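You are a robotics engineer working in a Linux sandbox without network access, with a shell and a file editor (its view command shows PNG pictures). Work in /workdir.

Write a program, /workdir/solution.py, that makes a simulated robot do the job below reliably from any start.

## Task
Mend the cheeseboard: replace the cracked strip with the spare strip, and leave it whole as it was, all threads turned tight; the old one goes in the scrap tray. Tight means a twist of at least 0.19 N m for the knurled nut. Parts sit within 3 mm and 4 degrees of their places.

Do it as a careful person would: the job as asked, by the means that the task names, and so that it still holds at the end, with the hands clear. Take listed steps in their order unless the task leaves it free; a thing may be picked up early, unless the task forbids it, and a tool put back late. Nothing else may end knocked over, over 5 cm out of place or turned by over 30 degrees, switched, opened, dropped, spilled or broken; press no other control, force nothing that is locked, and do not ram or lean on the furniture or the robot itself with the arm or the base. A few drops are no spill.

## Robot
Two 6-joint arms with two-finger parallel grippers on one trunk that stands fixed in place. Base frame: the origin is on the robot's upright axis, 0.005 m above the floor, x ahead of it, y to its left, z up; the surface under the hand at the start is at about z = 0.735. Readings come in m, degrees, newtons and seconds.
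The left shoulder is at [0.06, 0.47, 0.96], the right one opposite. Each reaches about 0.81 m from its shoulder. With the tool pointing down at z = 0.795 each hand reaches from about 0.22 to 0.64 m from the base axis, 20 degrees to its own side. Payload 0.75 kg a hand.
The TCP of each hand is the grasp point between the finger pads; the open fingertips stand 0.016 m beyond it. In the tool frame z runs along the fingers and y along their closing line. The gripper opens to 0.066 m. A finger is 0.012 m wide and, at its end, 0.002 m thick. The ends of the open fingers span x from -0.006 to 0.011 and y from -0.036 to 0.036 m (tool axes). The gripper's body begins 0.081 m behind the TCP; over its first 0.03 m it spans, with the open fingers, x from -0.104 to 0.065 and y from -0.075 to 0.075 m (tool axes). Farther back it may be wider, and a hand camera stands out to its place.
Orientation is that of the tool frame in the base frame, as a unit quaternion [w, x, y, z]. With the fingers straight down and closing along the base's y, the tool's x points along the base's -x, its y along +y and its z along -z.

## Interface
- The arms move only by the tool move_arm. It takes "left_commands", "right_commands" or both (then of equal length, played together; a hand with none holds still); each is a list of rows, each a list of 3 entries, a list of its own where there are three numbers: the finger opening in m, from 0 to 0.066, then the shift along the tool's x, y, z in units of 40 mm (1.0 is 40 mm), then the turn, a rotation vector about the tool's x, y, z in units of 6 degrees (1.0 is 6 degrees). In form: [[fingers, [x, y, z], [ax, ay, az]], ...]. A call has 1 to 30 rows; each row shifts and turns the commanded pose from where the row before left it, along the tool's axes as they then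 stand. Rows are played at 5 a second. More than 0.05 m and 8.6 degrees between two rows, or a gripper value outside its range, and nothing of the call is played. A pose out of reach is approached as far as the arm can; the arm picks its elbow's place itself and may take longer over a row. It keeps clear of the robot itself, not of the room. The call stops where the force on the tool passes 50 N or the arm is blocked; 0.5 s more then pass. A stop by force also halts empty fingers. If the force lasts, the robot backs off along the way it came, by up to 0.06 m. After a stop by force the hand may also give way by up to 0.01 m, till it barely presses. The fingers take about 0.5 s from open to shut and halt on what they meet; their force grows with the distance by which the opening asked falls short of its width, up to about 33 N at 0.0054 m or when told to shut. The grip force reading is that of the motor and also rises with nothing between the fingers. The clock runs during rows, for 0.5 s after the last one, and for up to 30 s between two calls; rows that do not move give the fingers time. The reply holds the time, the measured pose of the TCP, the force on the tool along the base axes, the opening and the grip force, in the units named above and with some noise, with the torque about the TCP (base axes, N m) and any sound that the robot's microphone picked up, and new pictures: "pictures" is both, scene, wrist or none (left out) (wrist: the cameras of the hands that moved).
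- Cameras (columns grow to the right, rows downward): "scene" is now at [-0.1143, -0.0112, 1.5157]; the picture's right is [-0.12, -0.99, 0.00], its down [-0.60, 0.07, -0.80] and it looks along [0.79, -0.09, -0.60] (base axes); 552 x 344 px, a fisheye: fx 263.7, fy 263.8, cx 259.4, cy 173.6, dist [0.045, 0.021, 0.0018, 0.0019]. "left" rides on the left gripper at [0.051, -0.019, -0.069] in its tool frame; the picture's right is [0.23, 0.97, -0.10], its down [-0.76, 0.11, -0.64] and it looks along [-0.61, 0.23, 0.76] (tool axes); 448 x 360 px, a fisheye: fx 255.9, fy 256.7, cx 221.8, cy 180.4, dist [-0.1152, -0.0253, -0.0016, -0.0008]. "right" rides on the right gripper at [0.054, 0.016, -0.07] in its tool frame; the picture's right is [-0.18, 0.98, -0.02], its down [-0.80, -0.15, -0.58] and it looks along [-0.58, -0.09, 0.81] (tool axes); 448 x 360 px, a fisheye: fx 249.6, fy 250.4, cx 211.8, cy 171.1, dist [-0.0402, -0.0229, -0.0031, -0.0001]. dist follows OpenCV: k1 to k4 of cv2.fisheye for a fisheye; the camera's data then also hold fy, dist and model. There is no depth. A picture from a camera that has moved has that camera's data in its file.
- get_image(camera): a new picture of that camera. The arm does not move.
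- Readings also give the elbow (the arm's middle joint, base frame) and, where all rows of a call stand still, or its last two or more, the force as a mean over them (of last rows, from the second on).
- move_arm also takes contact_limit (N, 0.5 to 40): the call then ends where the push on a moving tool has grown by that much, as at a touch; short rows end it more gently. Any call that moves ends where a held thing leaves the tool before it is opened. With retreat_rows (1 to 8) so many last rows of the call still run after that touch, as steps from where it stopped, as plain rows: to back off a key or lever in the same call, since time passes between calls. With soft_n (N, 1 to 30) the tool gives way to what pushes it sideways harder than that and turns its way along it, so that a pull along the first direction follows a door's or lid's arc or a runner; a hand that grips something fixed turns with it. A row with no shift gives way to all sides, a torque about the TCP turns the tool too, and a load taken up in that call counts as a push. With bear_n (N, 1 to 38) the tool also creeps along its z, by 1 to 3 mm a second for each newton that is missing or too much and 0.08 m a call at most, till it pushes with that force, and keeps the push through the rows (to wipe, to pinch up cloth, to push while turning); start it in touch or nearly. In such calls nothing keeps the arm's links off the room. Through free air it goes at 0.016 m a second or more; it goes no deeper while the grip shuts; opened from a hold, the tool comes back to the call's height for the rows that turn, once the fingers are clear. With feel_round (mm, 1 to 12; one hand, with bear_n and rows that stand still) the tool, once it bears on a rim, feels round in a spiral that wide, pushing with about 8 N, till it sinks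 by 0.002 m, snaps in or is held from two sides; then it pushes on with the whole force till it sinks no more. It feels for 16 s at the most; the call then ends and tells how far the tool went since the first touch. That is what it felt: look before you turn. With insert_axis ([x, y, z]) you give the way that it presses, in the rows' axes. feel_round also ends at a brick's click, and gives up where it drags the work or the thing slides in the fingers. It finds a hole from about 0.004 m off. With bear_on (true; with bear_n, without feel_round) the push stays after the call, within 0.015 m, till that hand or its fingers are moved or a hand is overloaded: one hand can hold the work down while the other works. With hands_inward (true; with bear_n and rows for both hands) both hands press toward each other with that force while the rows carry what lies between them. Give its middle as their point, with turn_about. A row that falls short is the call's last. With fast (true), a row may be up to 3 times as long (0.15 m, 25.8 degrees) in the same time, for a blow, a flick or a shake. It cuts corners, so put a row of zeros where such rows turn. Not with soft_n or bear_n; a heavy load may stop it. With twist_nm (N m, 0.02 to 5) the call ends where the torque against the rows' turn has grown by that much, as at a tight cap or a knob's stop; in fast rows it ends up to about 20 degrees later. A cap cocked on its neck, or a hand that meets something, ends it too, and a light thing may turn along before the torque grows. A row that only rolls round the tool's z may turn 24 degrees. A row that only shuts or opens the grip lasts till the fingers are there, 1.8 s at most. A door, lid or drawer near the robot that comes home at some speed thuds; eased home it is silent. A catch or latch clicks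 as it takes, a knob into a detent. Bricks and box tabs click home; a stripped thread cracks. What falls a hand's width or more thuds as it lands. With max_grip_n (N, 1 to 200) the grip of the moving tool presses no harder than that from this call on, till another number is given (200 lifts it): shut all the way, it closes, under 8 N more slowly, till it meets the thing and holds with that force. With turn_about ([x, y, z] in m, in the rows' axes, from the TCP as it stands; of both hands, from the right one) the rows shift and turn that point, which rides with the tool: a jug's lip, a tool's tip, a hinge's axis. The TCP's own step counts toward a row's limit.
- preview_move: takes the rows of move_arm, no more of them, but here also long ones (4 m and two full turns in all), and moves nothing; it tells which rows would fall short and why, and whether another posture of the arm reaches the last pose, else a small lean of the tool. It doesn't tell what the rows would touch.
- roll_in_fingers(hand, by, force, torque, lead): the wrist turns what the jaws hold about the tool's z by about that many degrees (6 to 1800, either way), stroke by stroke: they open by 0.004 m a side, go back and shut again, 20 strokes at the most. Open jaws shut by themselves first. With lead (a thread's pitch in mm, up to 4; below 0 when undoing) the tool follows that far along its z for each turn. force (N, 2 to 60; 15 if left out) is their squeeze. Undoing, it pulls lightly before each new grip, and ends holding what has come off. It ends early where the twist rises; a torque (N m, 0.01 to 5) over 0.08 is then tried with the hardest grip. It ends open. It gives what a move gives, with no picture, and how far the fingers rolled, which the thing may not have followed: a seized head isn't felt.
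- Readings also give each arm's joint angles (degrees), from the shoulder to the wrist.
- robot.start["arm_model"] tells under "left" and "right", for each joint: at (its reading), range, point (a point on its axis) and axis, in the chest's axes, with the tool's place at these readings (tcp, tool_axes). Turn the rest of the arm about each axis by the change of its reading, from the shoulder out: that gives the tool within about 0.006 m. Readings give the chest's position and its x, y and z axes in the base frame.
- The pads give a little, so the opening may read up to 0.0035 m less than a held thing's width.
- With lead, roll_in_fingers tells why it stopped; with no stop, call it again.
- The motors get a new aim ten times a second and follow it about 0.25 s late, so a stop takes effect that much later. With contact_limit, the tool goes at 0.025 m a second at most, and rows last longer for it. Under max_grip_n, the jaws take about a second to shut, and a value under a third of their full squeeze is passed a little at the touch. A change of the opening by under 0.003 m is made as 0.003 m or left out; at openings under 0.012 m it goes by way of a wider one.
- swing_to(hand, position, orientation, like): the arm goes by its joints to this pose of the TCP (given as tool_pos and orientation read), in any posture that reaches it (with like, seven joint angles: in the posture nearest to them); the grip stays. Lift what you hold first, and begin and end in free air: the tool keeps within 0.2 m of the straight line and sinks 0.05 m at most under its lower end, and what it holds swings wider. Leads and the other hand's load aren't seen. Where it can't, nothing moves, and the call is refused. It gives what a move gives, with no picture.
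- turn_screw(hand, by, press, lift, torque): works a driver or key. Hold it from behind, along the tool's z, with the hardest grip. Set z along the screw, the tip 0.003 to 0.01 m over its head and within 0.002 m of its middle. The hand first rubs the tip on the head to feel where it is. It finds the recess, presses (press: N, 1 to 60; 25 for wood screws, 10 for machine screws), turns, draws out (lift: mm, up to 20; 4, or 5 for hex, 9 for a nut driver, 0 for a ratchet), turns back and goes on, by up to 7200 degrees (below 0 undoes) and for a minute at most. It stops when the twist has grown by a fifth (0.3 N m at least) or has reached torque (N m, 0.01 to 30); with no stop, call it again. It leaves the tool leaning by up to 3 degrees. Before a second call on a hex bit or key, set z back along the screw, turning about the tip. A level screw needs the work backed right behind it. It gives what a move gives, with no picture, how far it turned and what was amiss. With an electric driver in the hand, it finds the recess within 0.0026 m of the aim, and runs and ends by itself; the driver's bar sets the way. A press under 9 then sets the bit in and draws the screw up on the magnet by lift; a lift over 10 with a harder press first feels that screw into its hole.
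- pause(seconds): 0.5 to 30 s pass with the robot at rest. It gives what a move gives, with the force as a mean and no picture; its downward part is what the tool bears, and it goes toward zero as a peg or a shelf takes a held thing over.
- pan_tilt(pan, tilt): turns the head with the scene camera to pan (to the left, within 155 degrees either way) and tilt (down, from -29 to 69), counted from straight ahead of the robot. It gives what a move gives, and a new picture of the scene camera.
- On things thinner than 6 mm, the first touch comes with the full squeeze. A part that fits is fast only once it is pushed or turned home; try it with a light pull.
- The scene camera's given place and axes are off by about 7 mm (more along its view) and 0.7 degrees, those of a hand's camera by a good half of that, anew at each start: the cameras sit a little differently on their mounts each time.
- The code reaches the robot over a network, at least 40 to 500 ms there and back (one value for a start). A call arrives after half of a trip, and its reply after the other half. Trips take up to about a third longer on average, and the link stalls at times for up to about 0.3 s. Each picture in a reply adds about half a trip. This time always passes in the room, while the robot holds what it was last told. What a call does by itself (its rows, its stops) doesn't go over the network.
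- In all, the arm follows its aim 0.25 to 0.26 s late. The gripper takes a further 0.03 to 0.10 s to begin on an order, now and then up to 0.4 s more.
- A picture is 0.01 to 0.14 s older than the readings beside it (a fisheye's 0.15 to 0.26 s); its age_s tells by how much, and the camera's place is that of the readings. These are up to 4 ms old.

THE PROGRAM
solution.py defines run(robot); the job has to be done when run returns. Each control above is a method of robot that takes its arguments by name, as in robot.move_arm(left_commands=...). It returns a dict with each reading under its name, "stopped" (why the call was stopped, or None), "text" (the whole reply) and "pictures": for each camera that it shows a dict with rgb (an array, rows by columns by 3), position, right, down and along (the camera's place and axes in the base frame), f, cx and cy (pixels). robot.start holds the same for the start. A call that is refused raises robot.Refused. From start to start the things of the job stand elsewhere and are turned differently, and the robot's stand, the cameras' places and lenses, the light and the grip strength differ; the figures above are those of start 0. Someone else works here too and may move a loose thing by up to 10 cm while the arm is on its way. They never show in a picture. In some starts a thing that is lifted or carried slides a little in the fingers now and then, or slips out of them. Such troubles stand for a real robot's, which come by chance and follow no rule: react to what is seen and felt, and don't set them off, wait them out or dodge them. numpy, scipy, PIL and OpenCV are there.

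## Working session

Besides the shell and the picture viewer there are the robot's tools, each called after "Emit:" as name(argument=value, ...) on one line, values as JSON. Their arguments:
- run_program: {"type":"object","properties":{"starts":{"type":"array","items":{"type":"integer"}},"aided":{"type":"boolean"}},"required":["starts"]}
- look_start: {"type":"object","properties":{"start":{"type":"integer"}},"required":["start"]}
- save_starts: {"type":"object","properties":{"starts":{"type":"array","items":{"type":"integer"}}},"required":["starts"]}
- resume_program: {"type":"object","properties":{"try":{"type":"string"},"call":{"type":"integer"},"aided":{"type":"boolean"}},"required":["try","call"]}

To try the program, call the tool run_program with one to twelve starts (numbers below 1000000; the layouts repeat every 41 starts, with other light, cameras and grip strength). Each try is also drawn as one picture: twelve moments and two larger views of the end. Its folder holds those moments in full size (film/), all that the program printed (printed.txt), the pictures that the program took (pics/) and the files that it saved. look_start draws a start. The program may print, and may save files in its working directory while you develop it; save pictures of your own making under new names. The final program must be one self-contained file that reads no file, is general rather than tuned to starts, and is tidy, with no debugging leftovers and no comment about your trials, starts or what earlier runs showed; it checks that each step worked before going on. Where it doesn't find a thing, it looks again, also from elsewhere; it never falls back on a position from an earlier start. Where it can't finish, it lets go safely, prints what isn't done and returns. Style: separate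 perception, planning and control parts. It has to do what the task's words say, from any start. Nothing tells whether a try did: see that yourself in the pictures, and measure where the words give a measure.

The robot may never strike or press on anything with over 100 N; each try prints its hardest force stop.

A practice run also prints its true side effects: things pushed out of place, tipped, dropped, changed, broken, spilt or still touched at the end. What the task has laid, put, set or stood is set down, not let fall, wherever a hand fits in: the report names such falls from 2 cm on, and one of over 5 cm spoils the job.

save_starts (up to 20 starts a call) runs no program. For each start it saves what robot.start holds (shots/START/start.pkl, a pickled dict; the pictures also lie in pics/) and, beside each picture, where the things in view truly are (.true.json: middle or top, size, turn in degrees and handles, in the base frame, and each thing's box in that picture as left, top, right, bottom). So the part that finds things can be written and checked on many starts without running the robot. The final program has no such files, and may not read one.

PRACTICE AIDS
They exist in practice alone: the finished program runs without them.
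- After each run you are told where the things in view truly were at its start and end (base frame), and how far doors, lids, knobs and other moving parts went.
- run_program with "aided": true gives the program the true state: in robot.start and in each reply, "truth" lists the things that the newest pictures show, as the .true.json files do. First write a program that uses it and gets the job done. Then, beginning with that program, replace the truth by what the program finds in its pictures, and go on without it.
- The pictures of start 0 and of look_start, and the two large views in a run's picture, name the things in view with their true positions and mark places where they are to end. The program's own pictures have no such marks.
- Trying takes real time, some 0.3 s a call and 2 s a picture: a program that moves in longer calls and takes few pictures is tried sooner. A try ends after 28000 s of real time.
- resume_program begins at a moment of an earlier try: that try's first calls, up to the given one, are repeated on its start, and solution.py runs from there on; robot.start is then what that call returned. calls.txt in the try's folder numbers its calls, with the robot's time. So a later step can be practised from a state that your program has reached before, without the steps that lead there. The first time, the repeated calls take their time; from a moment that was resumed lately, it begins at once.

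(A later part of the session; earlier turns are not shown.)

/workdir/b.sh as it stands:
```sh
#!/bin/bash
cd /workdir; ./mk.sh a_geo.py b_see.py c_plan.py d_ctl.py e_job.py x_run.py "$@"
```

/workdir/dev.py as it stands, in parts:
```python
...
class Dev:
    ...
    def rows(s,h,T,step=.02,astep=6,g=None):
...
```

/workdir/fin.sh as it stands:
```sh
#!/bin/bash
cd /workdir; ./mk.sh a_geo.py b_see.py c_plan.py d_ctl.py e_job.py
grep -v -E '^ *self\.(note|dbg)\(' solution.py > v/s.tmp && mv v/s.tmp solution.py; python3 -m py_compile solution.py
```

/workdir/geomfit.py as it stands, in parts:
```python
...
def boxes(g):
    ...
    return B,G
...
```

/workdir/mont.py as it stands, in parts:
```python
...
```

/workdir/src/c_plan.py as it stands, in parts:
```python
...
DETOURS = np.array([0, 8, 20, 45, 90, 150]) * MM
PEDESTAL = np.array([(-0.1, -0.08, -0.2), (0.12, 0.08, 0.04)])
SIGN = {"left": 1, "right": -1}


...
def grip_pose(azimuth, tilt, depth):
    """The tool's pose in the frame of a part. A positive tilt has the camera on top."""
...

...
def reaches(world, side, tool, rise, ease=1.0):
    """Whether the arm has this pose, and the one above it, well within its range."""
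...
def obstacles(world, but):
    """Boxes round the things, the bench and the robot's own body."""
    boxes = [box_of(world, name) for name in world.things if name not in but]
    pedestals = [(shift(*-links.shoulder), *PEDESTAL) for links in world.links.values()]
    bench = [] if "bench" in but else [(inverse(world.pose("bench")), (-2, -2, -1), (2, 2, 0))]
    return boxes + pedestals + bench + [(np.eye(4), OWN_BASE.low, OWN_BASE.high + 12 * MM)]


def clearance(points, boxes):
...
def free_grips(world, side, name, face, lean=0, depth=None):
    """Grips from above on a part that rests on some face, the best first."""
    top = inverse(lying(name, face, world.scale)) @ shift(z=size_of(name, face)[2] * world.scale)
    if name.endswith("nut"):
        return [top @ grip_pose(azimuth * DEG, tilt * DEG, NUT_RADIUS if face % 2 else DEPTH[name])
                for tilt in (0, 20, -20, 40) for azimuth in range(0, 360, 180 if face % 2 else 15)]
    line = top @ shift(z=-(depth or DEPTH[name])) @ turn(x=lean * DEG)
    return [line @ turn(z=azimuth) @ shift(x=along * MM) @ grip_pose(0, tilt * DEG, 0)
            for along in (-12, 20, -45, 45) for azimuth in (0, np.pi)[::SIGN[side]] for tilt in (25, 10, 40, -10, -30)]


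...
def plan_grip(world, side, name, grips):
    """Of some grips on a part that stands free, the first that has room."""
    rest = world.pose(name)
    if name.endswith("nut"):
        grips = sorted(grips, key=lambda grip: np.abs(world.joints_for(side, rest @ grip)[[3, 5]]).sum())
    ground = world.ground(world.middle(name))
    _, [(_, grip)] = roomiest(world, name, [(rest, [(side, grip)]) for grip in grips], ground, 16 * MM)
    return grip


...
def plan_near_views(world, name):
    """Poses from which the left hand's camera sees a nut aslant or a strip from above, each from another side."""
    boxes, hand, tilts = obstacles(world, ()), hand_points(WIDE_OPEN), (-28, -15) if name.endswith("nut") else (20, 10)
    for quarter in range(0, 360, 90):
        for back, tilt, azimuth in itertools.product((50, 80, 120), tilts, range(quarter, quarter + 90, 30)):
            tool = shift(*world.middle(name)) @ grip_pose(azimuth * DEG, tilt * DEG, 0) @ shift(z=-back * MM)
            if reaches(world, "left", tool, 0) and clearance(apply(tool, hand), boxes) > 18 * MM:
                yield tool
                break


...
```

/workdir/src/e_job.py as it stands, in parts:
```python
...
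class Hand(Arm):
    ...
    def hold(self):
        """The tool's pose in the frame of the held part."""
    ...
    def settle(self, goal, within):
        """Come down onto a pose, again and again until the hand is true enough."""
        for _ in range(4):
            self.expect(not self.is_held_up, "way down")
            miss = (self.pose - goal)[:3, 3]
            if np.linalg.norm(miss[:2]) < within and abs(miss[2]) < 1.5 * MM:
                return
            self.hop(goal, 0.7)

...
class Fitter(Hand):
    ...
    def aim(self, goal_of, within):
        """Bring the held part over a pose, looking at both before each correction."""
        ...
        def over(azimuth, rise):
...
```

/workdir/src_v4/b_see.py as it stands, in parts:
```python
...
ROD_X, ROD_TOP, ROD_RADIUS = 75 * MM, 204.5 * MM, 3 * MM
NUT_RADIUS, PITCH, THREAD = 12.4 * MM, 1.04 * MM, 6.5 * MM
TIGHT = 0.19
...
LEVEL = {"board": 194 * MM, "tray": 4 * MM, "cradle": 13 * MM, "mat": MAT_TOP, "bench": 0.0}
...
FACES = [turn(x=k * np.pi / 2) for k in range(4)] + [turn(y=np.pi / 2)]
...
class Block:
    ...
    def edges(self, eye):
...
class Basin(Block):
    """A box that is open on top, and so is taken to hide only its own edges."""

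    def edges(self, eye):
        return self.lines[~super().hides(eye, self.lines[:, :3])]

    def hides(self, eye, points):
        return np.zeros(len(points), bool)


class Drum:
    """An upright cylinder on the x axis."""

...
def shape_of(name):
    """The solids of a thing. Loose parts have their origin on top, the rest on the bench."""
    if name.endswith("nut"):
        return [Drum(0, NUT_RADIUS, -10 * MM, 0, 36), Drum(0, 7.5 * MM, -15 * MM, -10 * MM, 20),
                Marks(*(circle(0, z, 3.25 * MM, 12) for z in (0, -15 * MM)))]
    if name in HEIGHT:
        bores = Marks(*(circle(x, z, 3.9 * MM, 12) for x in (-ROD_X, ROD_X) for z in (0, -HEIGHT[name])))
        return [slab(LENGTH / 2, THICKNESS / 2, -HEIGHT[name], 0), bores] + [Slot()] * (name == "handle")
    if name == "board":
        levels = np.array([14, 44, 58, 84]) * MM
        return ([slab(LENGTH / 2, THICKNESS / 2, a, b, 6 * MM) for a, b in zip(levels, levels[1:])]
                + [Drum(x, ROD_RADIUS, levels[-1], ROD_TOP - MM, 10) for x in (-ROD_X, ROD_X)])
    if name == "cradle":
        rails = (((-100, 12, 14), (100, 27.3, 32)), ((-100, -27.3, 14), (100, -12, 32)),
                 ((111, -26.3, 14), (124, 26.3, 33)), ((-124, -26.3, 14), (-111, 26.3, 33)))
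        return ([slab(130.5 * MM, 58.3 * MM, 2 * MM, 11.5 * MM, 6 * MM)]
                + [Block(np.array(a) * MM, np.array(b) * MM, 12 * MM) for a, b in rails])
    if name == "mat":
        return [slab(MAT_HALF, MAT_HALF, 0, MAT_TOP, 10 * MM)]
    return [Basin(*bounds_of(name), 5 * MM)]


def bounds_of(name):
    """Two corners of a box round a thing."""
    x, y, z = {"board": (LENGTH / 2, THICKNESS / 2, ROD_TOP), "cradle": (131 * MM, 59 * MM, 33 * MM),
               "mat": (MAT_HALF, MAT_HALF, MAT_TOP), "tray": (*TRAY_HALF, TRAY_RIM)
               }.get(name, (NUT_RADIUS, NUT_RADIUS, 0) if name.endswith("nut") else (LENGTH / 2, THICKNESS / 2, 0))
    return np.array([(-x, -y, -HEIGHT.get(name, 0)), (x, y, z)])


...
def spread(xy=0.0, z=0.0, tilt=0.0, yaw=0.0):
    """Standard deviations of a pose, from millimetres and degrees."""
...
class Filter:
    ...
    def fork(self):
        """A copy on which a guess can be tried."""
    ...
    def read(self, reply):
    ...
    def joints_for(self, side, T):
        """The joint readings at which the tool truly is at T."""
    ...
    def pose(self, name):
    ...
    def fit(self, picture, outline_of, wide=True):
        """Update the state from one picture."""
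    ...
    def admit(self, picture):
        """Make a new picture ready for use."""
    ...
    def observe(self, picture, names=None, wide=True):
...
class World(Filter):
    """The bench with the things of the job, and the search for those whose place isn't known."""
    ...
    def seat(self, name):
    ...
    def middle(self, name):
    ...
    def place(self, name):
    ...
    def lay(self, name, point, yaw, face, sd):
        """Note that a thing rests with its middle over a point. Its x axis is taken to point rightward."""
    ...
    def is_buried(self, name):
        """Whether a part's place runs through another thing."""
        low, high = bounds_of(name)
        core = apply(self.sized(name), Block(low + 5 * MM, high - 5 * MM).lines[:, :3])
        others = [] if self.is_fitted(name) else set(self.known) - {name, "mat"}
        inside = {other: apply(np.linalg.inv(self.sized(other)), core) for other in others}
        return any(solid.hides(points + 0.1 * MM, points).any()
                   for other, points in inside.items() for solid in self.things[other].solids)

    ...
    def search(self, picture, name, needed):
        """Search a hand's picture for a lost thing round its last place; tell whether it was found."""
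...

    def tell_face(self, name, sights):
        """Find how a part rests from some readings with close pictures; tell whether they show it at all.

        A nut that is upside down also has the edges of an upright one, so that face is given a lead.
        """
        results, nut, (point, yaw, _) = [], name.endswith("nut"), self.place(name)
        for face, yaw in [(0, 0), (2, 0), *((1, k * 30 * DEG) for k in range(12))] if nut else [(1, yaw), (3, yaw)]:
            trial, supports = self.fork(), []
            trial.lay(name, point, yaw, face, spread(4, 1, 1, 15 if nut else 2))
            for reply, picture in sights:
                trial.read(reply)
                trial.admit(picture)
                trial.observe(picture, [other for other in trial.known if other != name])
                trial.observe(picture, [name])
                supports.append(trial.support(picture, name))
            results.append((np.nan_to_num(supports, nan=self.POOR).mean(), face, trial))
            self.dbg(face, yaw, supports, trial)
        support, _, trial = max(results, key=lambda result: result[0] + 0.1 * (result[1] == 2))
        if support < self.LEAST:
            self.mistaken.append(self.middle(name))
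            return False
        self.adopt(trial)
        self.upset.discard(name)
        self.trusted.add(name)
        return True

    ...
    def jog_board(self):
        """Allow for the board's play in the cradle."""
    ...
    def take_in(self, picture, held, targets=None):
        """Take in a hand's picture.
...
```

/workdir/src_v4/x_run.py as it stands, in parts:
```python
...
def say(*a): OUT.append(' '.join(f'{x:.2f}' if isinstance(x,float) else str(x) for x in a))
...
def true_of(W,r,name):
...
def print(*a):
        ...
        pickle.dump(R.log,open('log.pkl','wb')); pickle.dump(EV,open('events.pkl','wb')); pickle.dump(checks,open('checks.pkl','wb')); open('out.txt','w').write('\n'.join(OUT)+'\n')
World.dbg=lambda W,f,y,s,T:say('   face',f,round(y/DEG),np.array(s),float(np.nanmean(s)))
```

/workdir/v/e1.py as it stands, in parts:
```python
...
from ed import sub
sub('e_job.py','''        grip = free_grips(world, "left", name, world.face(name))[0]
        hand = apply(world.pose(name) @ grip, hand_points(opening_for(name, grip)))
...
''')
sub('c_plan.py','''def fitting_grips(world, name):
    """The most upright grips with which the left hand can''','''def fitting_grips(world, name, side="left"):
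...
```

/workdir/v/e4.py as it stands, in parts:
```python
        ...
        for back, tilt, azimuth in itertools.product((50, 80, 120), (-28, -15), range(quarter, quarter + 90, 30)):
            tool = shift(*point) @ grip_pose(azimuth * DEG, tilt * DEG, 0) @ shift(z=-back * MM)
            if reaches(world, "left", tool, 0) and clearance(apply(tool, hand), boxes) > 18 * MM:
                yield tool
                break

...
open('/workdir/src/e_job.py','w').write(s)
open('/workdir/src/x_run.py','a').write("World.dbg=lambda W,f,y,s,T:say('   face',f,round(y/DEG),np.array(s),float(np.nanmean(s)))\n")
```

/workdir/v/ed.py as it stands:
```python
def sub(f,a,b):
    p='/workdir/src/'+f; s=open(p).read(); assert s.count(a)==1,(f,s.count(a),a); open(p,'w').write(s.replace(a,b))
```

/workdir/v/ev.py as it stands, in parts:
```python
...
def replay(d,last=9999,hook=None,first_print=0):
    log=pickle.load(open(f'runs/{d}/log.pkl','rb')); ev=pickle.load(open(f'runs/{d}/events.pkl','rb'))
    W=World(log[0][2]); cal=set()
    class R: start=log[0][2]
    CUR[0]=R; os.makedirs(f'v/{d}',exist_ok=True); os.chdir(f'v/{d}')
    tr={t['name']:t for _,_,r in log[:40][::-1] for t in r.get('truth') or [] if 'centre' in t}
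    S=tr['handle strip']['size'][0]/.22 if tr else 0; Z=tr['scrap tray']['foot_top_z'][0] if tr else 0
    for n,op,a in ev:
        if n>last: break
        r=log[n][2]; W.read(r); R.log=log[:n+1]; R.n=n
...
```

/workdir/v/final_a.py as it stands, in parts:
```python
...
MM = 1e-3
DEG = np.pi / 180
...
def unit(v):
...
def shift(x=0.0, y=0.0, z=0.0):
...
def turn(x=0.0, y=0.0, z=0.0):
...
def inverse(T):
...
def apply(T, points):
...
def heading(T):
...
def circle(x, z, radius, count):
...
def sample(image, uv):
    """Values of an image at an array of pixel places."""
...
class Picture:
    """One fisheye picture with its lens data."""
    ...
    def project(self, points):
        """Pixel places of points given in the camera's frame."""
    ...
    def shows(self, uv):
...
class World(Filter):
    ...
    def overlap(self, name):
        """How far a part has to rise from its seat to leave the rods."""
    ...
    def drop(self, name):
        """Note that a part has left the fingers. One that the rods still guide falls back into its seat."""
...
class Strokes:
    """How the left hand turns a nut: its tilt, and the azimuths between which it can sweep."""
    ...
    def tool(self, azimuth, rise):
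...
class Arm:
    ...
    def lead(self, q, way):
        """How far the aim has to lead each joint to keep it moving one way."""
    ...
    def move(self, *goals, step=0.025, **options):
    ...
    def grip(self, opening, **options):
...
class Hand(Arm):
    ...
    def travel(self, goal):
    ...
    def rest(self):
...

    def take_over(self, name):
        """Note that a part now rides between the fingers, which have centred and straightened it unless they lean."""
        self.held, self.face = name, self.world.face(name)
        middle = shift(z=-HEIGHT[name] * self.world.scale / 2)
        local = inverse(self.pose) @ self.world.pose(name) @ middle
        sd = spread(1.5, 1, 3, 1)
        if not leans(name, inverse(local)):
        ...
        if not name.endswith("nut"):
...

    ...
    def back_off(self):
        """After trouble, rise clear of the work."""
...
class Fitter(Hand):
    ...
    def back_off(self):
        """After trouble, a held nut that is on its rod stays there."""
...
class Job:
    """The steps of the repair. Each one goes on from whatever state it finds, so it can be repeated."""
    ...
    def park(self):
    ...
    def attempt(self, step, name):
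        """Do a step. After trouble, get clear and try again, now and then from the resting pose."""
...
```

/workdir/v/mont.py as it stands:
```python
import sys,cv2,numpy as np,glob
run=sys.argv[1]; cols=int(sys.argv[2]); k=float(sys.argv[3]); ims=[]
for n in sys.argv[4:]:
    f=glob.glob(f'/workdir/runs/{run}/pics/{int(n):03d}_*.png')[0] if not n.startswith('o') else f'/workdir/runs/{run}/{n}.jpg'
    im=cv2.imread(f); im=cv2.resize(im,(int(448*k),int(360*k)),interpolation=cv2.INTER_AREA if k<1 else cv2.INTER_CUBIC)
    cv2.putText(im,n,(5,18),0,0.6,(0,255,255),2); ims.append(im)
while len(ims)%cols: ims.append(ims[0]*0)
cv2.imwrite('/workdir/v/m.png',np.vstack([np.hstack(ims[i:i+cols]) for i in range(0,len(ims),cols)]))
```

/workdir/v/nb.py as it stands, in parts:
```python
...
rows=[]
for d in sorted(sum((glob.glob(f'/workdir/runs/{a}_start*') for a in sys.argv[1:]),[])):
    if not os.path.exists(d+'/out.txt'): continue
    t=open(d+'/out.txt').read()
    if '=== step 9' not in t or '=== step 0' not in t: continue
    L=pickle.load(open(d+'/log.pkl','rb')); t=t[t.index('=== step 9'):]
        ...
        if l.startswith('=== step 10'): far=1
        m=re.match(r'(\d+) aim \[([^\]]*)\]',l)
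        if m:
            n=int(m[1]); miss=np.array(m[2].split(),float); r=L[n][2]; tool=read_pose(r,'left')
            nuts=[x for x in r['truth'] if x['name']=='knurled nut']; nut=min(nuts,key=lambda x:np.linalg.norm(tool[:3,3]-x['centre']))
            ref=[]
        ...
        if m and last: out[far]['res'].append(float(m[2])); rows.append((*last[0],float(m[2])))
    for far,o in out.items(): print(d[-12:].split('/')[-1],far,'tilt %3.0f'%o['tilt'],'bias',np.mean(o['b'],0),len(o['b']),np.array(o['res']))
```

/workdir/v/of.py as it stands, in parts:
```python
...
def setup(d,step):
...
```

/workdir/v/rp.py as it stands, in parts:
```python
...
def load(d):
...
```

```bash
cd /workdir && cat > v/ns2.py <<'EOF'
import sys,pickle,glob; sys.path.insert(0,'/workdir/src')
from c_plan import *
np.set_printoptions(precision=1,suppress=True,linewidth=200)
def mk(e):
    p=Picture.__new__(Picture); vars(p).update(e['pic']); p.usable=e['usable'].astype(np.float32)
    gain=200/max(np.percentile(p.rgb.max(2),85),40); p.smooth=cv2.GaussianBlur(p.rgb.astype(np.float32)*np.float32(gain),(0,0),0.7); return p
def strength(p,T,rows,d=(0,0)):
    P=apply(T,rows[:,:3]); uv=p.project(P); al=unit(p.project(P+1e-4*rows[:,3:]@T[:3,:3].T)-uv); n=al[:,::-1]*(-1,1); uv=uv+d
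    ok=p.shows(uv)
    if ok.sum()<3: return 0
    return np.sqrt(np.linalg.norm(sample(p.smooth,uv+.5*n)-sample(p.smooth,uv-.5*n),axis=1))[ok].mean()
def peak(xs,f):
    s=np.array([f(x) for x in xs]); return xs[s.argmax()]
if __name__=='__main__':
  for f in sorted(glob.glob('/workdir/v/ns_*.pkl')):
    for name in('near nut','far nut'):
        R=[]
        for e in pickle.load(open(f,'rb')):
            if e['parent']!='board' or e['name']!=name: continue
            p=mk(e); T=e['T']; eye=np.linalg.inv(T)[:3,3]; el=unit(eye+(0,0,0.011))[2]
            ds=[(a,b) for a in np.arange(-1.5,1.6,.25) for b in np.arange(-1.5,1.6,.25)]
            r,d=max(itertools.product(np.arange(12,13.1,.1),ds),key=lambda x:strength(p,T,circle(0,0,x[0]*MM,90),x[1]))
            near=lambda c,k=0.5:c[unit(c[:,:2])@unit(eye[:2])>k]
            h=peak(np.arange(9,13,.1),lambda z:strength(p,T,near(circle(0,-z*MM,r*MM,120)),d))
            ho=peak(np.arange(2.5,4,.05),lambda z:strength(p,T,circle(0,0,z*MM,30),d))
            R.append((el*10,r,h,ho*10,*d))
        R=np.array(R); print(f[-16:],name,len(R),'elev,r,h,hole',np.median(R,0),R.std(0))
EOF
OMP_NUM_THREADS=1 python3 v/ns2.py
```

```text
_035_start67.pkl near nut 22 elev,r,h,hole [ 8.8 12.5 10.3 32.5 -0.1 -0.2] [1.3 0.2 0.9 2.3 0.4 0.5]
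_035_start67.pkl far nut 54 elev,r,h,hole [ 4.1 12.6 10.7 28.7  0.2  0. ] [0.3 0.3 0.3 2.2 0.7 0.2]
040_start143.pkl near nut 22 elev,r,h,hole [ 8.6 12.5 10.  31.5 -0.2 -0.5] [1.4 0.3 0.8 3.2 0.6 0.6]
040_start143.pkl far nut 47 elev,r,h,hole [ 4.8 12.7 10.8 28.   0.   0. ] [0.6 0.1 0.2 1.6 0.5 0.2]
040_start147.pkl near nut 22 elev,r,h,hole [ 8.5 12.5  9.9 33.  -0.5 -0.6] [1.6 0.3 0.9 3.8 0.6 0.7]
040_start147.pkl far nut 52 elev,r,h,hole [ 4.9 12.5 10.9 31.5 -0.2  0. ] [0.2 0.1 0.2 1.1 0.3 0.2]
040_start156.pkl near nut 17 elev,r,h,hole [ 8.7 12.5 10.4 33.  -0.2 -0.2] [0.6 0.1 0.4 2.  0.4 0.4]
040_start156.pkl far nut 34 elev,r,h,hole [ 6.1 12.5 11.  32.5  0.  -0.2] [0.2 0.2 0.5 1.7 0.3 0.2]
```

```bash
cd /workdir && cat > v/ns3.py <<'EOF'
import sys; sys.path.insert(0,'/workdir/v')
from ns2 import *
ims=[]
for f in ('035_start67','040_start143','040_start147','040_start156'):
    E=[e for e in pickle.load(open(f'/workdir/v/ns_{f}.pkl','rb')) if e['parent']=='board' and e['name']=='far nut' and e['n']>500]
    e=E[1]; p=mk(e); T=e['T']; c=p.project(apply(T,[(0,0,-0.007)]))[0].round().astype(int); k=4
    ds=[(a,b) for a in np.arange(-1.5,1.6,.25) for b in np.arange(-1.5,1.6,.25)]
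    d=max(ds,key=lambda x:strength(p,T,circle(0,0,12.5*MM,90),x))
    im=cv2.resize((255*(p.rgb[c[1]-42:c[1]+42,c[0]-42:c[0]+42,::-1]/255)**0.6).astype(np.uint8),None,fx=k,fy=k,interpolation=cv2.INTER_CUBIC); raw=im.copy()
    for col,rows in (((0,255,255),circle(0,0,12.5*MM,30)),((255,255,0),circle(0,-11*MM,12.5*MM,30)),((0,255,0),circle(0,-15*MM,7.5*MM,24))):
        for u in p.project(apply(T,rows[:,:3]))+d: cv2.circle(im,tuple(int(round(a*16)) for a in (u-c+42+.5)*k-.5),16,col,-1,cv2.LINE_AA,4)
    ims.append(np.vstack([raw,im]))
cv2.imwrite('/workdir/v/m.png',np.hstack(ims))
EOF
OMP_NUM_THREADS=1 python3 v/ns3.py
```

```text
(no output)
```

View /workdir/v/m.png

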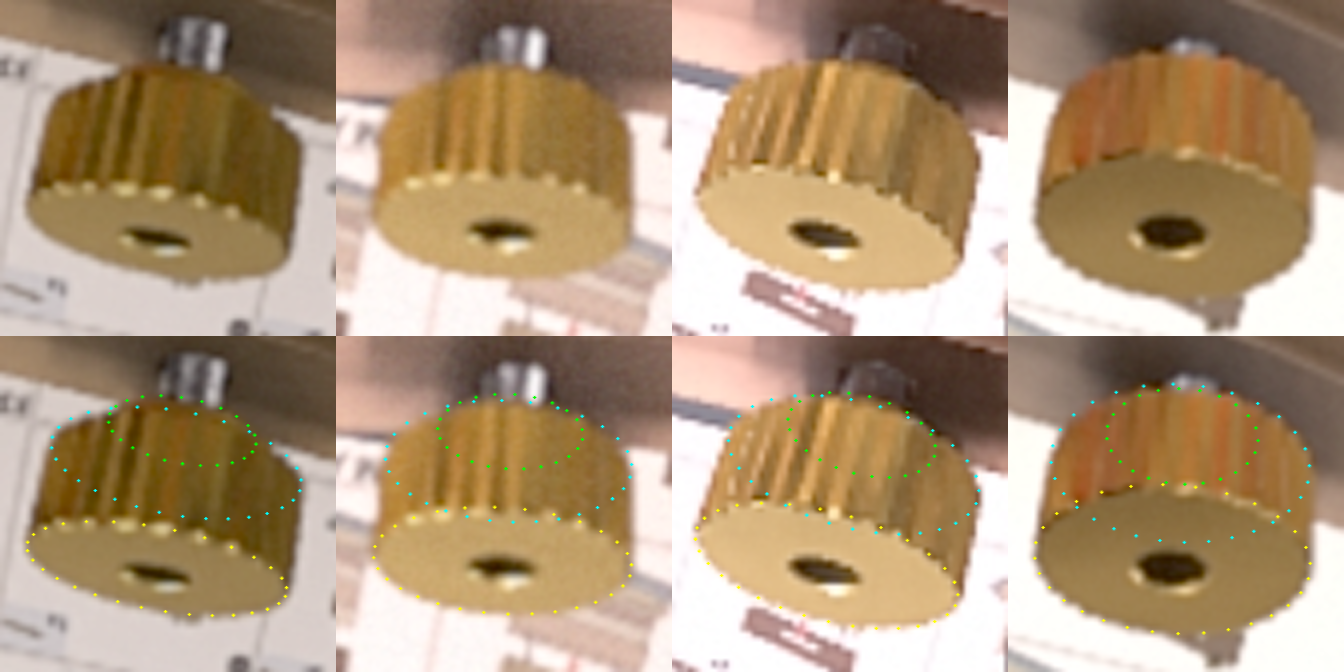

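```bash
cd /workdir && cat v/of.py | cut -c1-220
```

```text
"""offline: state of RUN at a step, then a search in the picture of a call"""
import sys,os,pickle,time; sys.path.insert(0,'/workdir/src')
import x_run; from x_run import *
def setup(d,step):
    log=pickle.load(open(f'/workdir/runs/{d}/log.pkl','rb')); ch=pickle.load(open(f'/workdir/runs/{d}/checks.pkl','rb'))
    class R: start=pickle.load(open('/workdir/shots/0/start.pkl','rb')); Refused=Exception
    CUR[0]=Rec(R); J=Job(CUR[0]); restore(J,pickle.loads(ch[step])[1]); os.chdir('/workdir/v/tmp')
    base=pickle.loads(ch[min(ch)])[1]['n']
    return J,lambda n:log[n-base][2]
if __name__=='__main__':
    J,rep=setup('028_start82',7)
    for n in (451,454):
        W=J.world.fork(); W.lose('maple'); W.upset.add('maple'); W.read(rep(n)); t=time.time(); OUT.clear()
        print(W.search(Picture('left',rep(n)['pictures']['left']),'maple',.48),time.time()-t); builtins.print('\n'.join(OUT[:-1]))
```

```bash
cd /workdir && cat > v/nb2.py <<'EOF'
"""event replay of the nut steps with the present source: bias of the aim"""
import sys,re,glob,builtins; sys.path.insert(0,'/workdir/v')
from of import *
P=builtins.print; np.set_printoptions(precision=1,suppress=True)
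World.take_in=x_run._take
exec(os.environ.get('PATCH',''))
ALL=[]
for d in sorted(sum((glob.glob(f'/workdir/runs/{a}_start*') for a in sys.argv[1:]),[])):
    t=open(d+'/out.txt').read()
    if '=== step 11' not in t or '=== step 0' not in t: continue
    EVS=pickle.load(open(d+'/events.pkl','rb')); aims={int(m) for m in re.findall(r'(\d+) aim',t)}
    for step in (9,10):
        J,rep=setup(d.split('/')[-1],step); W=J.world; n0=CUR[0].base; B=[]; H=[]
        n1=int(re.search(r'=== step %d .* call (\d+)'%(step+1),t)[1])
        try:
          for n,name,a in EVS:
            if n<=n0: continue
            W.read(rep(n)); J.left.reply=rep(n)
            if name=='take_over': J.left.take_over(a[0])
            elif name=='take_in': W.take_in(Picture(a[0],rep(n)['pictures'][a[0]]),a[1],None) if n in aims else (W.jog_board(),W.take_in(Picture(a[0],rep(n)['pictures'][a[0]]),a[1],None))
            else: break
            if name=='take_in' and n in aims:
                r=rep(n); tool=W.pose('left'); nm=J.left.held
                nut=min([x for x in r['truth'] if x['name']=='knurled nut'],key=lambda x:np.linalg.norm(tool[:3,3]-x['centre']))
                ref=[x['centre'] for k in range(n+1,n1+1) if rep(k).get('pictures') for x in rep(k)['truth'] if x['name']=='knurled nut' and np.linalg.norm(np.subtract(x['centre'],nut['centre'])[:2])<0.007 and x['centre'][2]<nut['centre'][2]-0.006]
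                true=np.array(nut['centre'])-np.r_[np.mean(ref[:6],0)[:2],np.min(ref,0)[2]]
                est=W.middle(nm)-W.seat(nm)[:3,3]+(0,0,0.0075*W.scale)
                y=unit(tool[:3,1]*(1,1,0)); R=np.array([np.cross(y,(0,0,-1)),y,(0,0,1)])
                B.append(R@(true-est)*1000); H.append((np.arccos(W.pose(nm)[2,2])/DEG,nut['tilt'])); tilt=np.arcsin(tool[2,0])/DEG
            if len(B)>=4: break
        except Exception as e: P('err',repr(e))
        if B: ALL.append((tilt,*np.mean(B,0),*np.mean(H,0)))
        if B and tilt<-12: P(d[-11:],step,'tilt %3.0f'%tilt,np.mean(B,0),len(B),np.mean(H,0))
A=np.array(ALL)
for s in (A[:,0]<-20,A[:,0]>=-20): P(s.sum(),'mean',A[s].mean(0),'sd',A[s].std(0))
EOF
export OMP_NUM_THREADS=1; python3 v/nb2.py 035 040 | tail -2
python3 - <<'EOF'
import sys; sys.path.insert(0,'/workdir/v')
from ed import sub
sub('b_see.py','NUT_RADIUS, PITCH, THREAD = 12.4 * MM','NUT_RADIUS, PITCH, THREAD = 12.5 * MM')
sub('b_see.py','Drum(0, NUT_RADIUS, -10 * MM, 0, 36), Drum(0, 7.5 * MM, -15 * MM, -10 * MM, 20)','Drum(0, NUT_RADIUS, -11 * MM, 0, 36), Drum(0, 7.2 * MM, -15 * MM, -11 * MM, 20)')
EOF
python3 v/nb2.py 035 040
```

```text
8 mean [-31.5  -1.3   0.   -0.6   0.4   0.6] sd [6.5 1.3 0.5 0.4 0.2 0.4]
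19 mean [-2.8 -0.3  0.3 -1.3  0.3  0.9] sd [5.6 0.5 0.5 0.5 0.1 0.4]
035_start48 10 tilt -32 [0.6 1.  0.4] 1 [0.7 0. ]
035_start58 10 tilt -17 [ 0.4  0.  -0.1] 1 [0.8 1. ]
035_start64 10 tilt -17 [ 0.1  0.1 -1.1] 2 [0.3 1. ]
035_start66 10 tilt -24 [-1.1  0.1 -0.6] 1 [0.6 0. ]
035_start67 10 tilt -40 [-1.2 -0.7 -0.2] 1 [0.6 1. ]
035_start70 10 tilt -24 [ 0.8  0.3 -0.1] 4 [0.4 0.8]
035_start71 10 tilt -31 [ 1.3 -0.2 -0.1] 4 [0.9 1. ]
40_start143 10 tilt -40 [ 0.1 -0.   0. ] 4 [0.8 0.8]
40_start147 10 tilt -38 [-0.1 -0.7 -0.5] 4 [0.6 0.8]
40_start156 10 tilt -24 [-0.   0.3 -0.7] 2 [0.2 0.5]
8 mean [-31.5   0.   -0.   -0.2   0.6   0.6] sd [6.5 0.8 0.5 0.3 0.2 0.4]
19 mean [-2.8 -0.1  0.3 -1.   0.4  0.9] sd [5.6 0.5 0.5 0.4 0.2 0.4]
```

```bash
cd /workdir && python3 - <<'EOF'
import sys; sys.path.insert(0,'/workdir/v')
from ed import sub
sub('e_job.py','''        for _ in range(4):
            self.aim(lambda: over(strokes.last, free + 2.5 * MM), 0.5 * MM)
''','''        for ahead in np.array([0, 0, -2, 2]) * MM:
            along_view = shift(*unit(self.hold[:2, 0]) * ahead)
            self.aim(lambda: over(strokes.last, free + 2.5 * MM) @ along_view, 0.5 * MM)
''')
EOF
cat > v/sl.py <<'EOF'
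import glob,re,pickle,numpy as np
for f in sorted(glob.glob('/workdir/runs/*/out.txt')):
    t=open(f).read()
    if '=== step 0' not in t: continue
    for m in re.finditer(r'STOP (\d+) (.*)\n(?:.*\n){0,6}?PRINT Trying again, as the (.*) slipped',t):
        L=pickle.load(open(f[:-7]+'log.pkl','rb')); n=int(m[1]); r=L[n][2]; s='right' if 'right_commands' in L[n][1] else 'left'
        step=re.findall(r'=== step (\d+)',t[:m.start()])[-1]
        b=[x for x in L[0][2]['truth'] if x['name']=='rod strip'][0]['centre']
        fd=re.search(r'find \w+ '+m[3]+r' True moved (\[.*?\]) yaw \S+ face (\d)',t[m.end():m.end()+3000])
        print(f.split('/')[-2],'step',step,m[3],'hand rel. board',(np.subtract(r[s+'_tool_pos'],[b[0],b[1],b[2]-0.11])*1000).round(),fd and (fd[1],fd[2]))
EOF
python3 v/sl.py; cat src/x_e12.py src/x_e13.py | cut -c1-200
```

```text
022_start4 step 3 handle hand rel. board [  7. 272.  70.] ('[ 0.09 -0.97  0.35]', '0')
022_start5 step 7 maple hand rel. board [-104.  157.  143.] ('[-2.6  37.82  9.01]', '0')
023_start9 step 5 cracked hand rel. board [ -1.  -1. 174.] ('[-37.63 -16.68 -24.44]', '1')
025_start41 step 5 cracked hand rel. board [ -0.   3. 227.] None
025_start9 step 5 cracked hand rel. board [ -1.   2. 155.] None
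025_start9 step 10 far nut hand rel. board [-27. 194. 158.] ('[ 1.53  1.09 -1.95]', '0')
027_start65 step 3 handle hand rel. board [-10. 269. 125.] ('[ 1.3   0.38 -1.22]', '0')
027_start9 step 2 far nut hand rel. board [-31. 191. 169.] ('[ 2.9   0.3  -0.88]', '0')
027_start9 step 5 cracked hand rel. board [-110.  -56.  108.] ('[ 4.82 11.66 -1.14]', '0')
028_start106 step 1 near nut hand rel. board [-29. 414.  95.] ('[  2.13 -16.69   0.11]', '0')
035_start66 step 3 handle hand rel. board [-113.  251.   83.] ('[ 1. -0.  1.]', '0')
035_start66 step 6 spare hand rel. board [ 30. 304. 168.] ('[ 1. -2. -1.]', '0')
035_start91 step 1 near nut hand rel. board [-35. 241. 189.] ('[ 42. -15.  -2.]', '0')
040_start156 step 1 near nut hand rel. board [ -5. 224. 204.] ('[-45. -72. -11.]', '0')
from x_run import *
_rg=righting_grip
def flip(J,name,key,face,nextkey):
    """take with the righting grip of face key, set down on face"""
    global righting_grip
    W=J.world; W.trusted|=set(HEIGHT)
    for _ in range(2):
        g=[_rg(name,key,W.scale)]
        if key==2 and W.face(name)==3:
            t=W.things[name]; W.put(name,'bench',t.local@nudge(W[name])@turn(z=np.pi),spread(1,1,.5,.5),t.anchor)
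        if 'nut' in name and not W.face(name): g=[turn(z=a*DEG)@g[0] for a in range(0,360,30)]
        if possible(lambda:plan_grip(W,'left',name,g)): break
        J.set_aside(name)
    J.left.pick_up(name,g,face)
    if 'nut' in name and key==1:
        h=J.left.hold; W.put(name,'left',inverse(turn(z=heading(_rg(name,1,W.scale))-heading(h))@h),spread(.3,.3,.7,.5))
    righting_grip=lambda n,f,s:_rg(n,nextkey,s)
    try: J.park()
    finally: righting_grip=_rg
    say('FLIPPED',name,W.face(name),true_of(W,J.left.reply,name))
def views(J,name):
    W=J.world; J.left.fingers=WIDE_OPEN
    for v in list(plan_views(W,'left',W.middle(name)))[:2]: J.left.approach(v)
def experiment(J,i):
    W=J.world
    if i==6:
        J.use(J.left)
        for n,lean,depth in (('maple',24,None),('handle',-24,None),('spare',12,None),('spare',0,7*MM)):
            say('LEAN',n,lean,depth)
            try: J.left.pick_up(n,free_grips(W,'left',n,0,lean,depth),0)
            except Trouble as e: say('NO',e); continue
            say('GOT',true_of(W,J.left.reply,n)); J.park(); say('PUT',true_of(W,J.left.reply,n))
        for h,x,y in ((J.left,.21,.05),(J.right,.21,-.08),(J.left,.235,.40)):
            V=W.fork(); V.lay('cracked',np.array([x,y,0]),-np.pi/2,0,spread())
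            try: g=V.pose('cracked')@plan_free_grip(V,h.side,'cracked')
            except Trouble as e: say('NO',e); continue
            J.use(h).fingers=OPEN; h.travel(shift(z=.035)@g); h.move(g,step=.008); h.note('NEAR',v6(inverse(g)@h.pose),g[:3,2]); h.lift(.06)
        flip(J,'handle',4,4,1); flip(J,'handle',1,1,1)
        J.left.rest()
        for n in ('handle',): W.lay(n,W.middle(n)+(.02,-.02,0),-np.pi/2,0,spread(1,.7,.3,.7))
        say('TOPPLED',J.robot.n); return False
    if i==7:
        for n in ('handle',):
            say('FETCH',n); J.attempt(J.fetch,n); say('GOT',true_of(J.world,J.left.reply,n)); J.park()
    return True
_steps=Job.steps
Job.steps=lambda s:[(f,a) if i!=6 else (str,a) for i,(f,a) in enumerate(_steps(s))]
from x_run import *
_rg=righting_grip
def flip(J,name,key,face,nextkey):
    """take with the righting grip of face key, set down on face"""
    global righting_grip
    W=J.world; W.trusted|=set(HEIGHT)
    for _ in range(2):
        g=[_rg(name,key,W.scale)]
        if key==2 and W.face(name)==3:
            t=W.things[name]; W.put(name,'bench',t.local@nudge(W[name])@turn(z=np.pi),spread(1,1,.5,.5),t.anchor)
        if 'nut' in name and not W.face(name): g=[turn(z=a*DEG)@g[0] for a in range(0,360,30)]
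        if possible(lambda:plan_grip(W,'left',name,g)): break
        J.set_aside(name)
    J.left.pick_up(name,g,face)
    if 'nut' in name and key==1:
        h=J.left.hold; W.put(name,'left',inverse(turn(z=heading(_rg(name,1,W.scale))-heading(h))@h),spread(.3,.3,.7,.5))
    righting_grip=lambda n,f,s:_rg(n,nextkey,s)
    try: J.park()
    finally: righting_grip=_rg
    say('FLIPPED',name,W.face(name),true_of(W,J.left.reply,name))
def views(J,name):
    W=J.world; J.left.fingers=WIDE_OPEN
    for v in list(plan_views(W,'left',W.middle(name)))[:2]: J.left.approach(v)
def experiment(J,i):
    W=J.world
    if i==6:
        J.use(J.left)
        for n,lean,depth in (('maple',24,None),('handle',-24,None),('spare',12,None),('spare',-24,None),('maple',-12,None),('handle',12,None)):
            say('LEAN',n,lean,depth)
            try: J.left.pick_up(n,free_grips(W,'left',n,0,lean,depth),0)
            except Trouble as e: say('NO',e); continue
            say('GOT',true_of(W,J.left.reply,n)); J.park(); say('PUT',true_of(W,J.left.reply,n))
    return True
_steps=Job.steps
Job.steps=lambda s:[(f,a) if i!=6 else (str,a) for i,(f,a) in enumerate(_steps(s))]
```

```bash
cd /workdir && python3 - <<'EOF'
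import cv2,glob,json,numpy as np
for f in sorted(glob.glob('/workdir/runs/039_start156/pics/*_scene.png')):
    im=cv2.imread(f).astype(float); j=json.load(open(f[:-3]+'json'))
    m=(im[...,2]>2.2*im[...,1])&(im[...,2]>80); m[:150]=0
    n,l,s,c=cv2.connectedComponentsWithStats(m.astype(np.uint8)); k=1+s[1:,4].argmax()
    print(f[-13:-10],c[k].round(1),end='; ')
EOF
python3 v/mont.py 039_start156 4 0.7 307 310 313 330 333 336 355 358 361 369 372 375
```

```text
000 [267.2 232.4]; 006 [327.1 212. ]; 294 [328.  213.2]; 317 [372.9 198.7]; 339 [268.4 232.7]; 378 [327.8 213.6]; 400 [373.  198.1]; 425 [268.8 232.3]; 452 [328.1 213.4]; 474 [373.  198.9]; 493 [269.  232.5]; 523 [328.4 213.9]; 538 [372.7 198.7]; 560 [268.8 232.6]; 595 [327.4 213. ]; 616 [372.9 198.8]; 644 [268.7 232.1]; 674 [327.4 213.3]; 692 [373.2 198. ]; 711 [268.8 232.3]; 750 [328.2 213.5]; 768 [372.7 198.6]; 786 [269.1 232.1]; 
```

View /workdir/v/m.png

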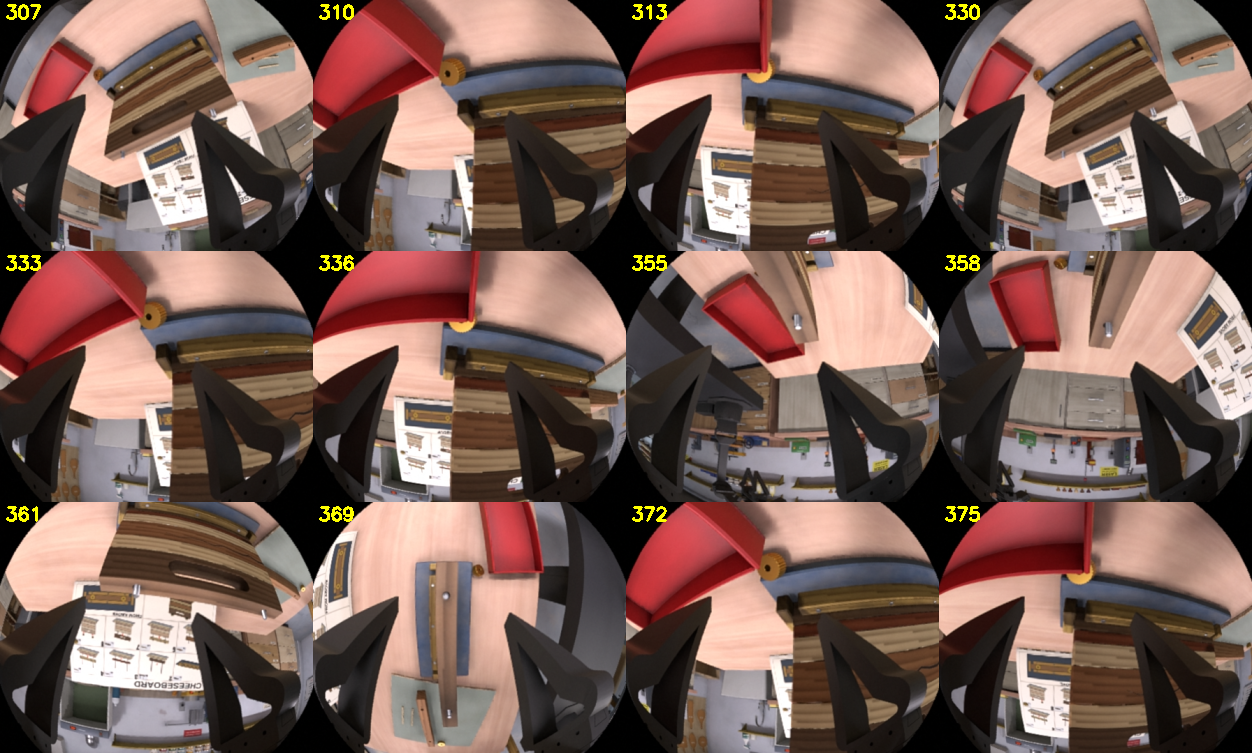

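```bash
cd /workdir && cat > /tmp/e3.py <<'EOF'
import sys; sys.path.insert(0,'/workdir/v')
from ed import sub
sub('b_see.py','''    """A box that is open on top, and so is taken to hide only its own edges."""
''','''    """A box that is open on top."""
''')
sub('b_see.py','''        return self.lines[~super().hides(eye, self.lines[:, :3])]

    def hides(self, eye, points):
        return np.zeros(len(points), bool)
''','''        return self.lines[~super().hides(eye, self.lines[:, :3])]

    def hides(self, eye, points):
        ray = eye - points + 1e-12
        at_rim = points + ray * (self.high[2] - points[:, 2:]) / ray[:, 2:]
        inside = (np.abs(at_rim[:, :2]) < self.high[:2]) & (np.abs(points[:, :2]) < self.high[:2])
        return super().hides(eye, points) & ~inside.all(1)
''')
sub('b_see.py','''set(self.known) - {name, "mat"}''','''set(self.known) - {name, "mat", "tray"}''')
sub('b_see.py','''"cradle": (131 * MM, 59 * MM, 33 * MM),''','''"cradle": (131 * MM, 59 * MM, LEVEL["cradle"]),''')
sub('b_see.py','''    def tell_face(self, name, sights):
        """Find how a part rests from some readings with close pictures; tell whether they show it at all.

        A nut that is upside down also has the edges of an upright one, so that face is given a lead.
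        """
        results, nut, (point, yaw, _) = [], name.endswith("nut"), self.place(name)
        for face, yaw in [(0, 0), (2, 0), *((1, k * 30 * DEG) for k in range(12))] if nut else [(1, yaw), (3, yaw)]:
            trial, supports = self.fork(), []
            trial.lay(name, point, yaw, face, spread(4, 1, 1, 15 if nut else 2))
            for reply, picture in sights:
                trial.read(reply)
                trial.admit(picture)
                trial.observe(picture, [other for other in trial.known if other != name])
                trial.observe(picture, [name])
                supports.append(trial.support(picture, name))
            results.append((np.nan_to_num(supports, nan=self.POOR).mean(), face, trial))
            self.dbg(face, yaw, supports, trial)
        support, _, trial = max(results, key=lambda result: result[0] + 0.1 * (result[1] == 2))
        if support < self.LEAST:
''','''    def try_face(self, name, sights, face, yaw, lean=0.0):
        """Fit a part in one way of resting to some readings with close pictures; give a rank, the support and the fit.

        A nut that is upside down also has the edges of an upright one, so that face is given a lead.
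        A leaning one is freer to suit any edges, so it has to do better.
        """
        trial, supports = self.fork(), []
        sd = spread(5, 3, 12, 1) if lean else spread(4, 1, 1, 15 if name.endswith("nut") else 2)
        trial.lay(name, self.middle(name), yaw, face, sd)
        trial.mean[trial.index[name][3]] = lean
        for reply, picture in sights:
            trial.read(reply)
            trial.admit(picture)
            trial.observe(picture, [other for other in trial.known if other != name])
            trial.observe(picture, [name])
            supports.append(trial.support(picture, name))
        self.dbg(face, yaw, supports, trial, name)
        support = np.nan_to_num(supports, nan=self.POOR).mean() - 0.08 * bool(lean)
        return support + 0.1 * (face == 2), support, trial

    def tell_face(self, name, sights):
        """Find how a part rests from close pictures; tell whether they show it at all."""
        nut, yaw = name.endswith("nut"), self.place(name)[1]
        ways = [(0, 0), (2, 0), *((1, k * 30 * DEG) for k in range(12))] if nut else [(1, yaw), (3, yaw)]
        results = [self.try_face(name, sights, *way) for way in ways]
        if nut and max(result[1] for result in results) < self.SURE:
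            leaning = itertools.product((0, 2), np.arange(0, 180, 45) * DEG, (-35 * DEG, 35 * DEG))
            results += [self.try_face(name, sights, *way) for way in leaning]
        _, support, trial = max(results, key=lambda result: result[0])
        if support < self.LEAST:
''')
sub('c_plan.py','''PEDESTAL = np.array([(-0.1, -0.08, -0.2), (0.12, 0.08, 0.04)])
''','''PEDESTAL = np.array([(-0.1, -0.08, -0.2), (0.12, 0.08, 0.04)])
RAILS = np.array([(-125, -28, 0), (125, 28, 33)]) * MM
''')
sub('c_plan.py','''    pedestals = [(shift(*-links.shoulder), *PEDESTAL) for links in world.links.values()]
''','''    boxes.append((inverse(world.pose("cradle")), *RAILS * world.scale))
    pedestals = [(shift(*-links.shoulder), *PEDESTAL) for links in world.links.values()]
''')
sub('c_plan.py','''        grips = sorted(grips, key=lambda grip: np.abs(world.joints_for(side, rest @ grip)[[3, 5]]).sum())
    ground = world.ground(world.middle(name))
''','''        level = [grip for grip in grips if abs((rest @ grip)[2, 1]) < np.sin(15 * DEG)]
        grips = sorted(level, key=lambda grip: np.abs(world.joints_for(side, rest @ grip)[[3, 5]]).sum())
    ground = world.ground(world.middle(name) - 30 * MM * rest[:3, :3] @ FACES[world.face(name)][2, :3])
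''')
sub('c_plan.py','''    for quarter in range(0, 360, 90):
''','''    point = world.middle(name)
    screens = obstacles(world, (name, world.ground(point), "bench", "mat", "cradle"))
    for quarter in range(0, 360, 90):
''')
sub('c_plan.py','''            tool = shift(*world.middle(name)) @ grip_pose(azimuth * DEG, tilt * DEG, 0) @ shift(z=-back * MM)
            if reaches(world, "left", tool, 0) and clearance(apply(tool, hand), boxes) > 18 * MM:
''','''            tool = shift(*point) @ grip_pose(azimuth * DEG, tilt * DEG, 0) @ shift(z=-back * MM)
            in_sight = clearance(np.linspace((tool @ world.mount["left"])[:3, 3], point, 30), screens) > 6 * MM
            if in_sight and reaches(world, "left", tool, 0) and clearance(apply(tool, hand), boxes) > 18 * MM:
''')
sub('c_plan.py','for azimuth in range(0, 360, 180 if face % 2 else 15)]','for azimuth in range(0, 360, 180 if face % 2 else 15)]')
sub('x_run.py','''World.dbg=lambda W,f,y,s,T:say('   face',f,round(y/DEG),np.array(s),float(np.nanmean(s)))''','''World.dbg=lambda W,f,y,s,T,n:say('   face',f,round(y/DEG),np.array(s),float(np.nanmean(s)),'tilt',round(np.arccos(T.pose(n)[2,2])/DEG),(T.middle(n)/MM).round())''')
EOF
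python3 /tmp/e3.py; cat src/x_e10.py | cut -c1-200; grep -n "face(\|FACES" src/c_plan.py | head -20
```

```text
from x_run import *
_rg=righting_grip
def flip(J,name,key,face,nextkey):
    """take with the righting grip of face key, set down on face"""
    global righting_grip
    W=J.world; W.trusted|=set(HEIGHT)
    for _ in range(2):
        g=[_rg(name,key,W.scale)]
        if key==2 and W.face(name)==3:
            t=W.things[name]; W.put(name,'bench',t.local@nudge(W[name])@turn(z=np.pi),spread(1,1,.5,.5),t.anchor)
        if 'nut' in name and not W.face(name): g=[turn(z=a*DEG)@g[0] for a in range(0,360,30)]
        if possible(lambda:plan_grip(W,'left',name,g)): break
        J.set_aside(name)
    J.left.pick_up(name,g,face)
    if 'nut' in name and key==1:
        h=J.left.hold; W.put(name,'left',inverse(turn(z=heading(_rg(name,1,W.scale))-heading(h))@h),spread(.3,.3,.7,.5))
    righting_grip=lambda n,f,s:_rg(n,nextkey,s)
    try: J.park()
    finally: righting_grip=_rg
    say('FLIPPED',name,W.face(name),true_of(W,J.left.reply,name))
def views(J,name):
    W=J.world; J.left.fingers=WIDE_OPEN
    for v in list(plan_views(W,'left',W.middle(name)))[:2]: J.left.approach(v)
def experiment(J,i):
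    if i==6:
        J.use(J.left)
        flip(J,'handle',4,4,1); flip(J,'handle',1,1,1)
        flip(J,'near nut',1,1,1)
        flip(J,'far nut',1,1,2); flip(J,'far nut',2,2,2)
        W=J.world; J.left.rest()
        for n in ('handle','near nut','far nut'): W.lay(n,W.middle(n)+(.02,-.02,0),-np.pi/2,0,spread(1,.7,.3,.7))
        say('TOPPLED',J.robot.n); return False
    if i==7:
        for n in ('near nut','far nut','handle'):
            say('FETCH',n); J.attempt(J.fetch,n); say('GOT',true_of(J.world,J.left.reply,n)); J.park()
    return True
_steps=Job.steps
Job.steps=lambda s:[(f,a) if i!=6 else (str,a) for i,(f,a) in enumerate(_steps(s))]
280:    up, back = (FACES[k][2, :3] for k in sorted((face, righted(name, face))))
294:    ground = world.ground(world.middle(name) - 30 * MM * rest[:3, :3] @ FACES[world.face(name)][2, :3])
303:            return plan_grip(world, side, name, free_grips(world, side, name, world.face(name), lean, depth))
309:    return plan_parking(world, name, plan_free_grip(world, "left", name), world.face(name))
```

```bash
cd /workdir && cat > src/x_e15.py <<'EOF'
from x_run import *
Job.TRIES=3
def droptest(J,name):
    W=J.world; left=J.left; rng=np.random.default_rng(J.robot.n)
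    J.attempt(J.fetch,name); s=Strokes(W,name)
    off=rng.normal(0,2.5*MM,2); h=rng.uniform(3,20)*MM
    goal=W.seat(name)@shift(*off,W.overlap(name)+h)@turn(z=s.last-heading(left.hold))@left.hold
    left.travel(shift(z=15*MM)@goal); left.move(goal); left.grip(left.opening+3.2*MM); left.held=None; W.drop(name); J.robot.pause(seconds=2)
    say('DROPPED',name,off/MM,h/MM)
def recover(J,name):
    J.left.back_off(); J.attempt(J.fetch,name); t=true_of(J.world,J.left.reply,name); print('got',name,t and t['tilt']); J.park()
_steps=Job.steps
Job.steps=lambda s:_steps(s)[:3]+[(f,n) for n in ('near nut','far nut')*2 for f in (droptest,recover)]
_att=Job.attempt
Job.attempt=lambda s,f,n:f(s,n) if f in (droptest,recover) else _att(s,f,n)
EOF
./b.sh x_e15.py
```

```text
(no output)
```

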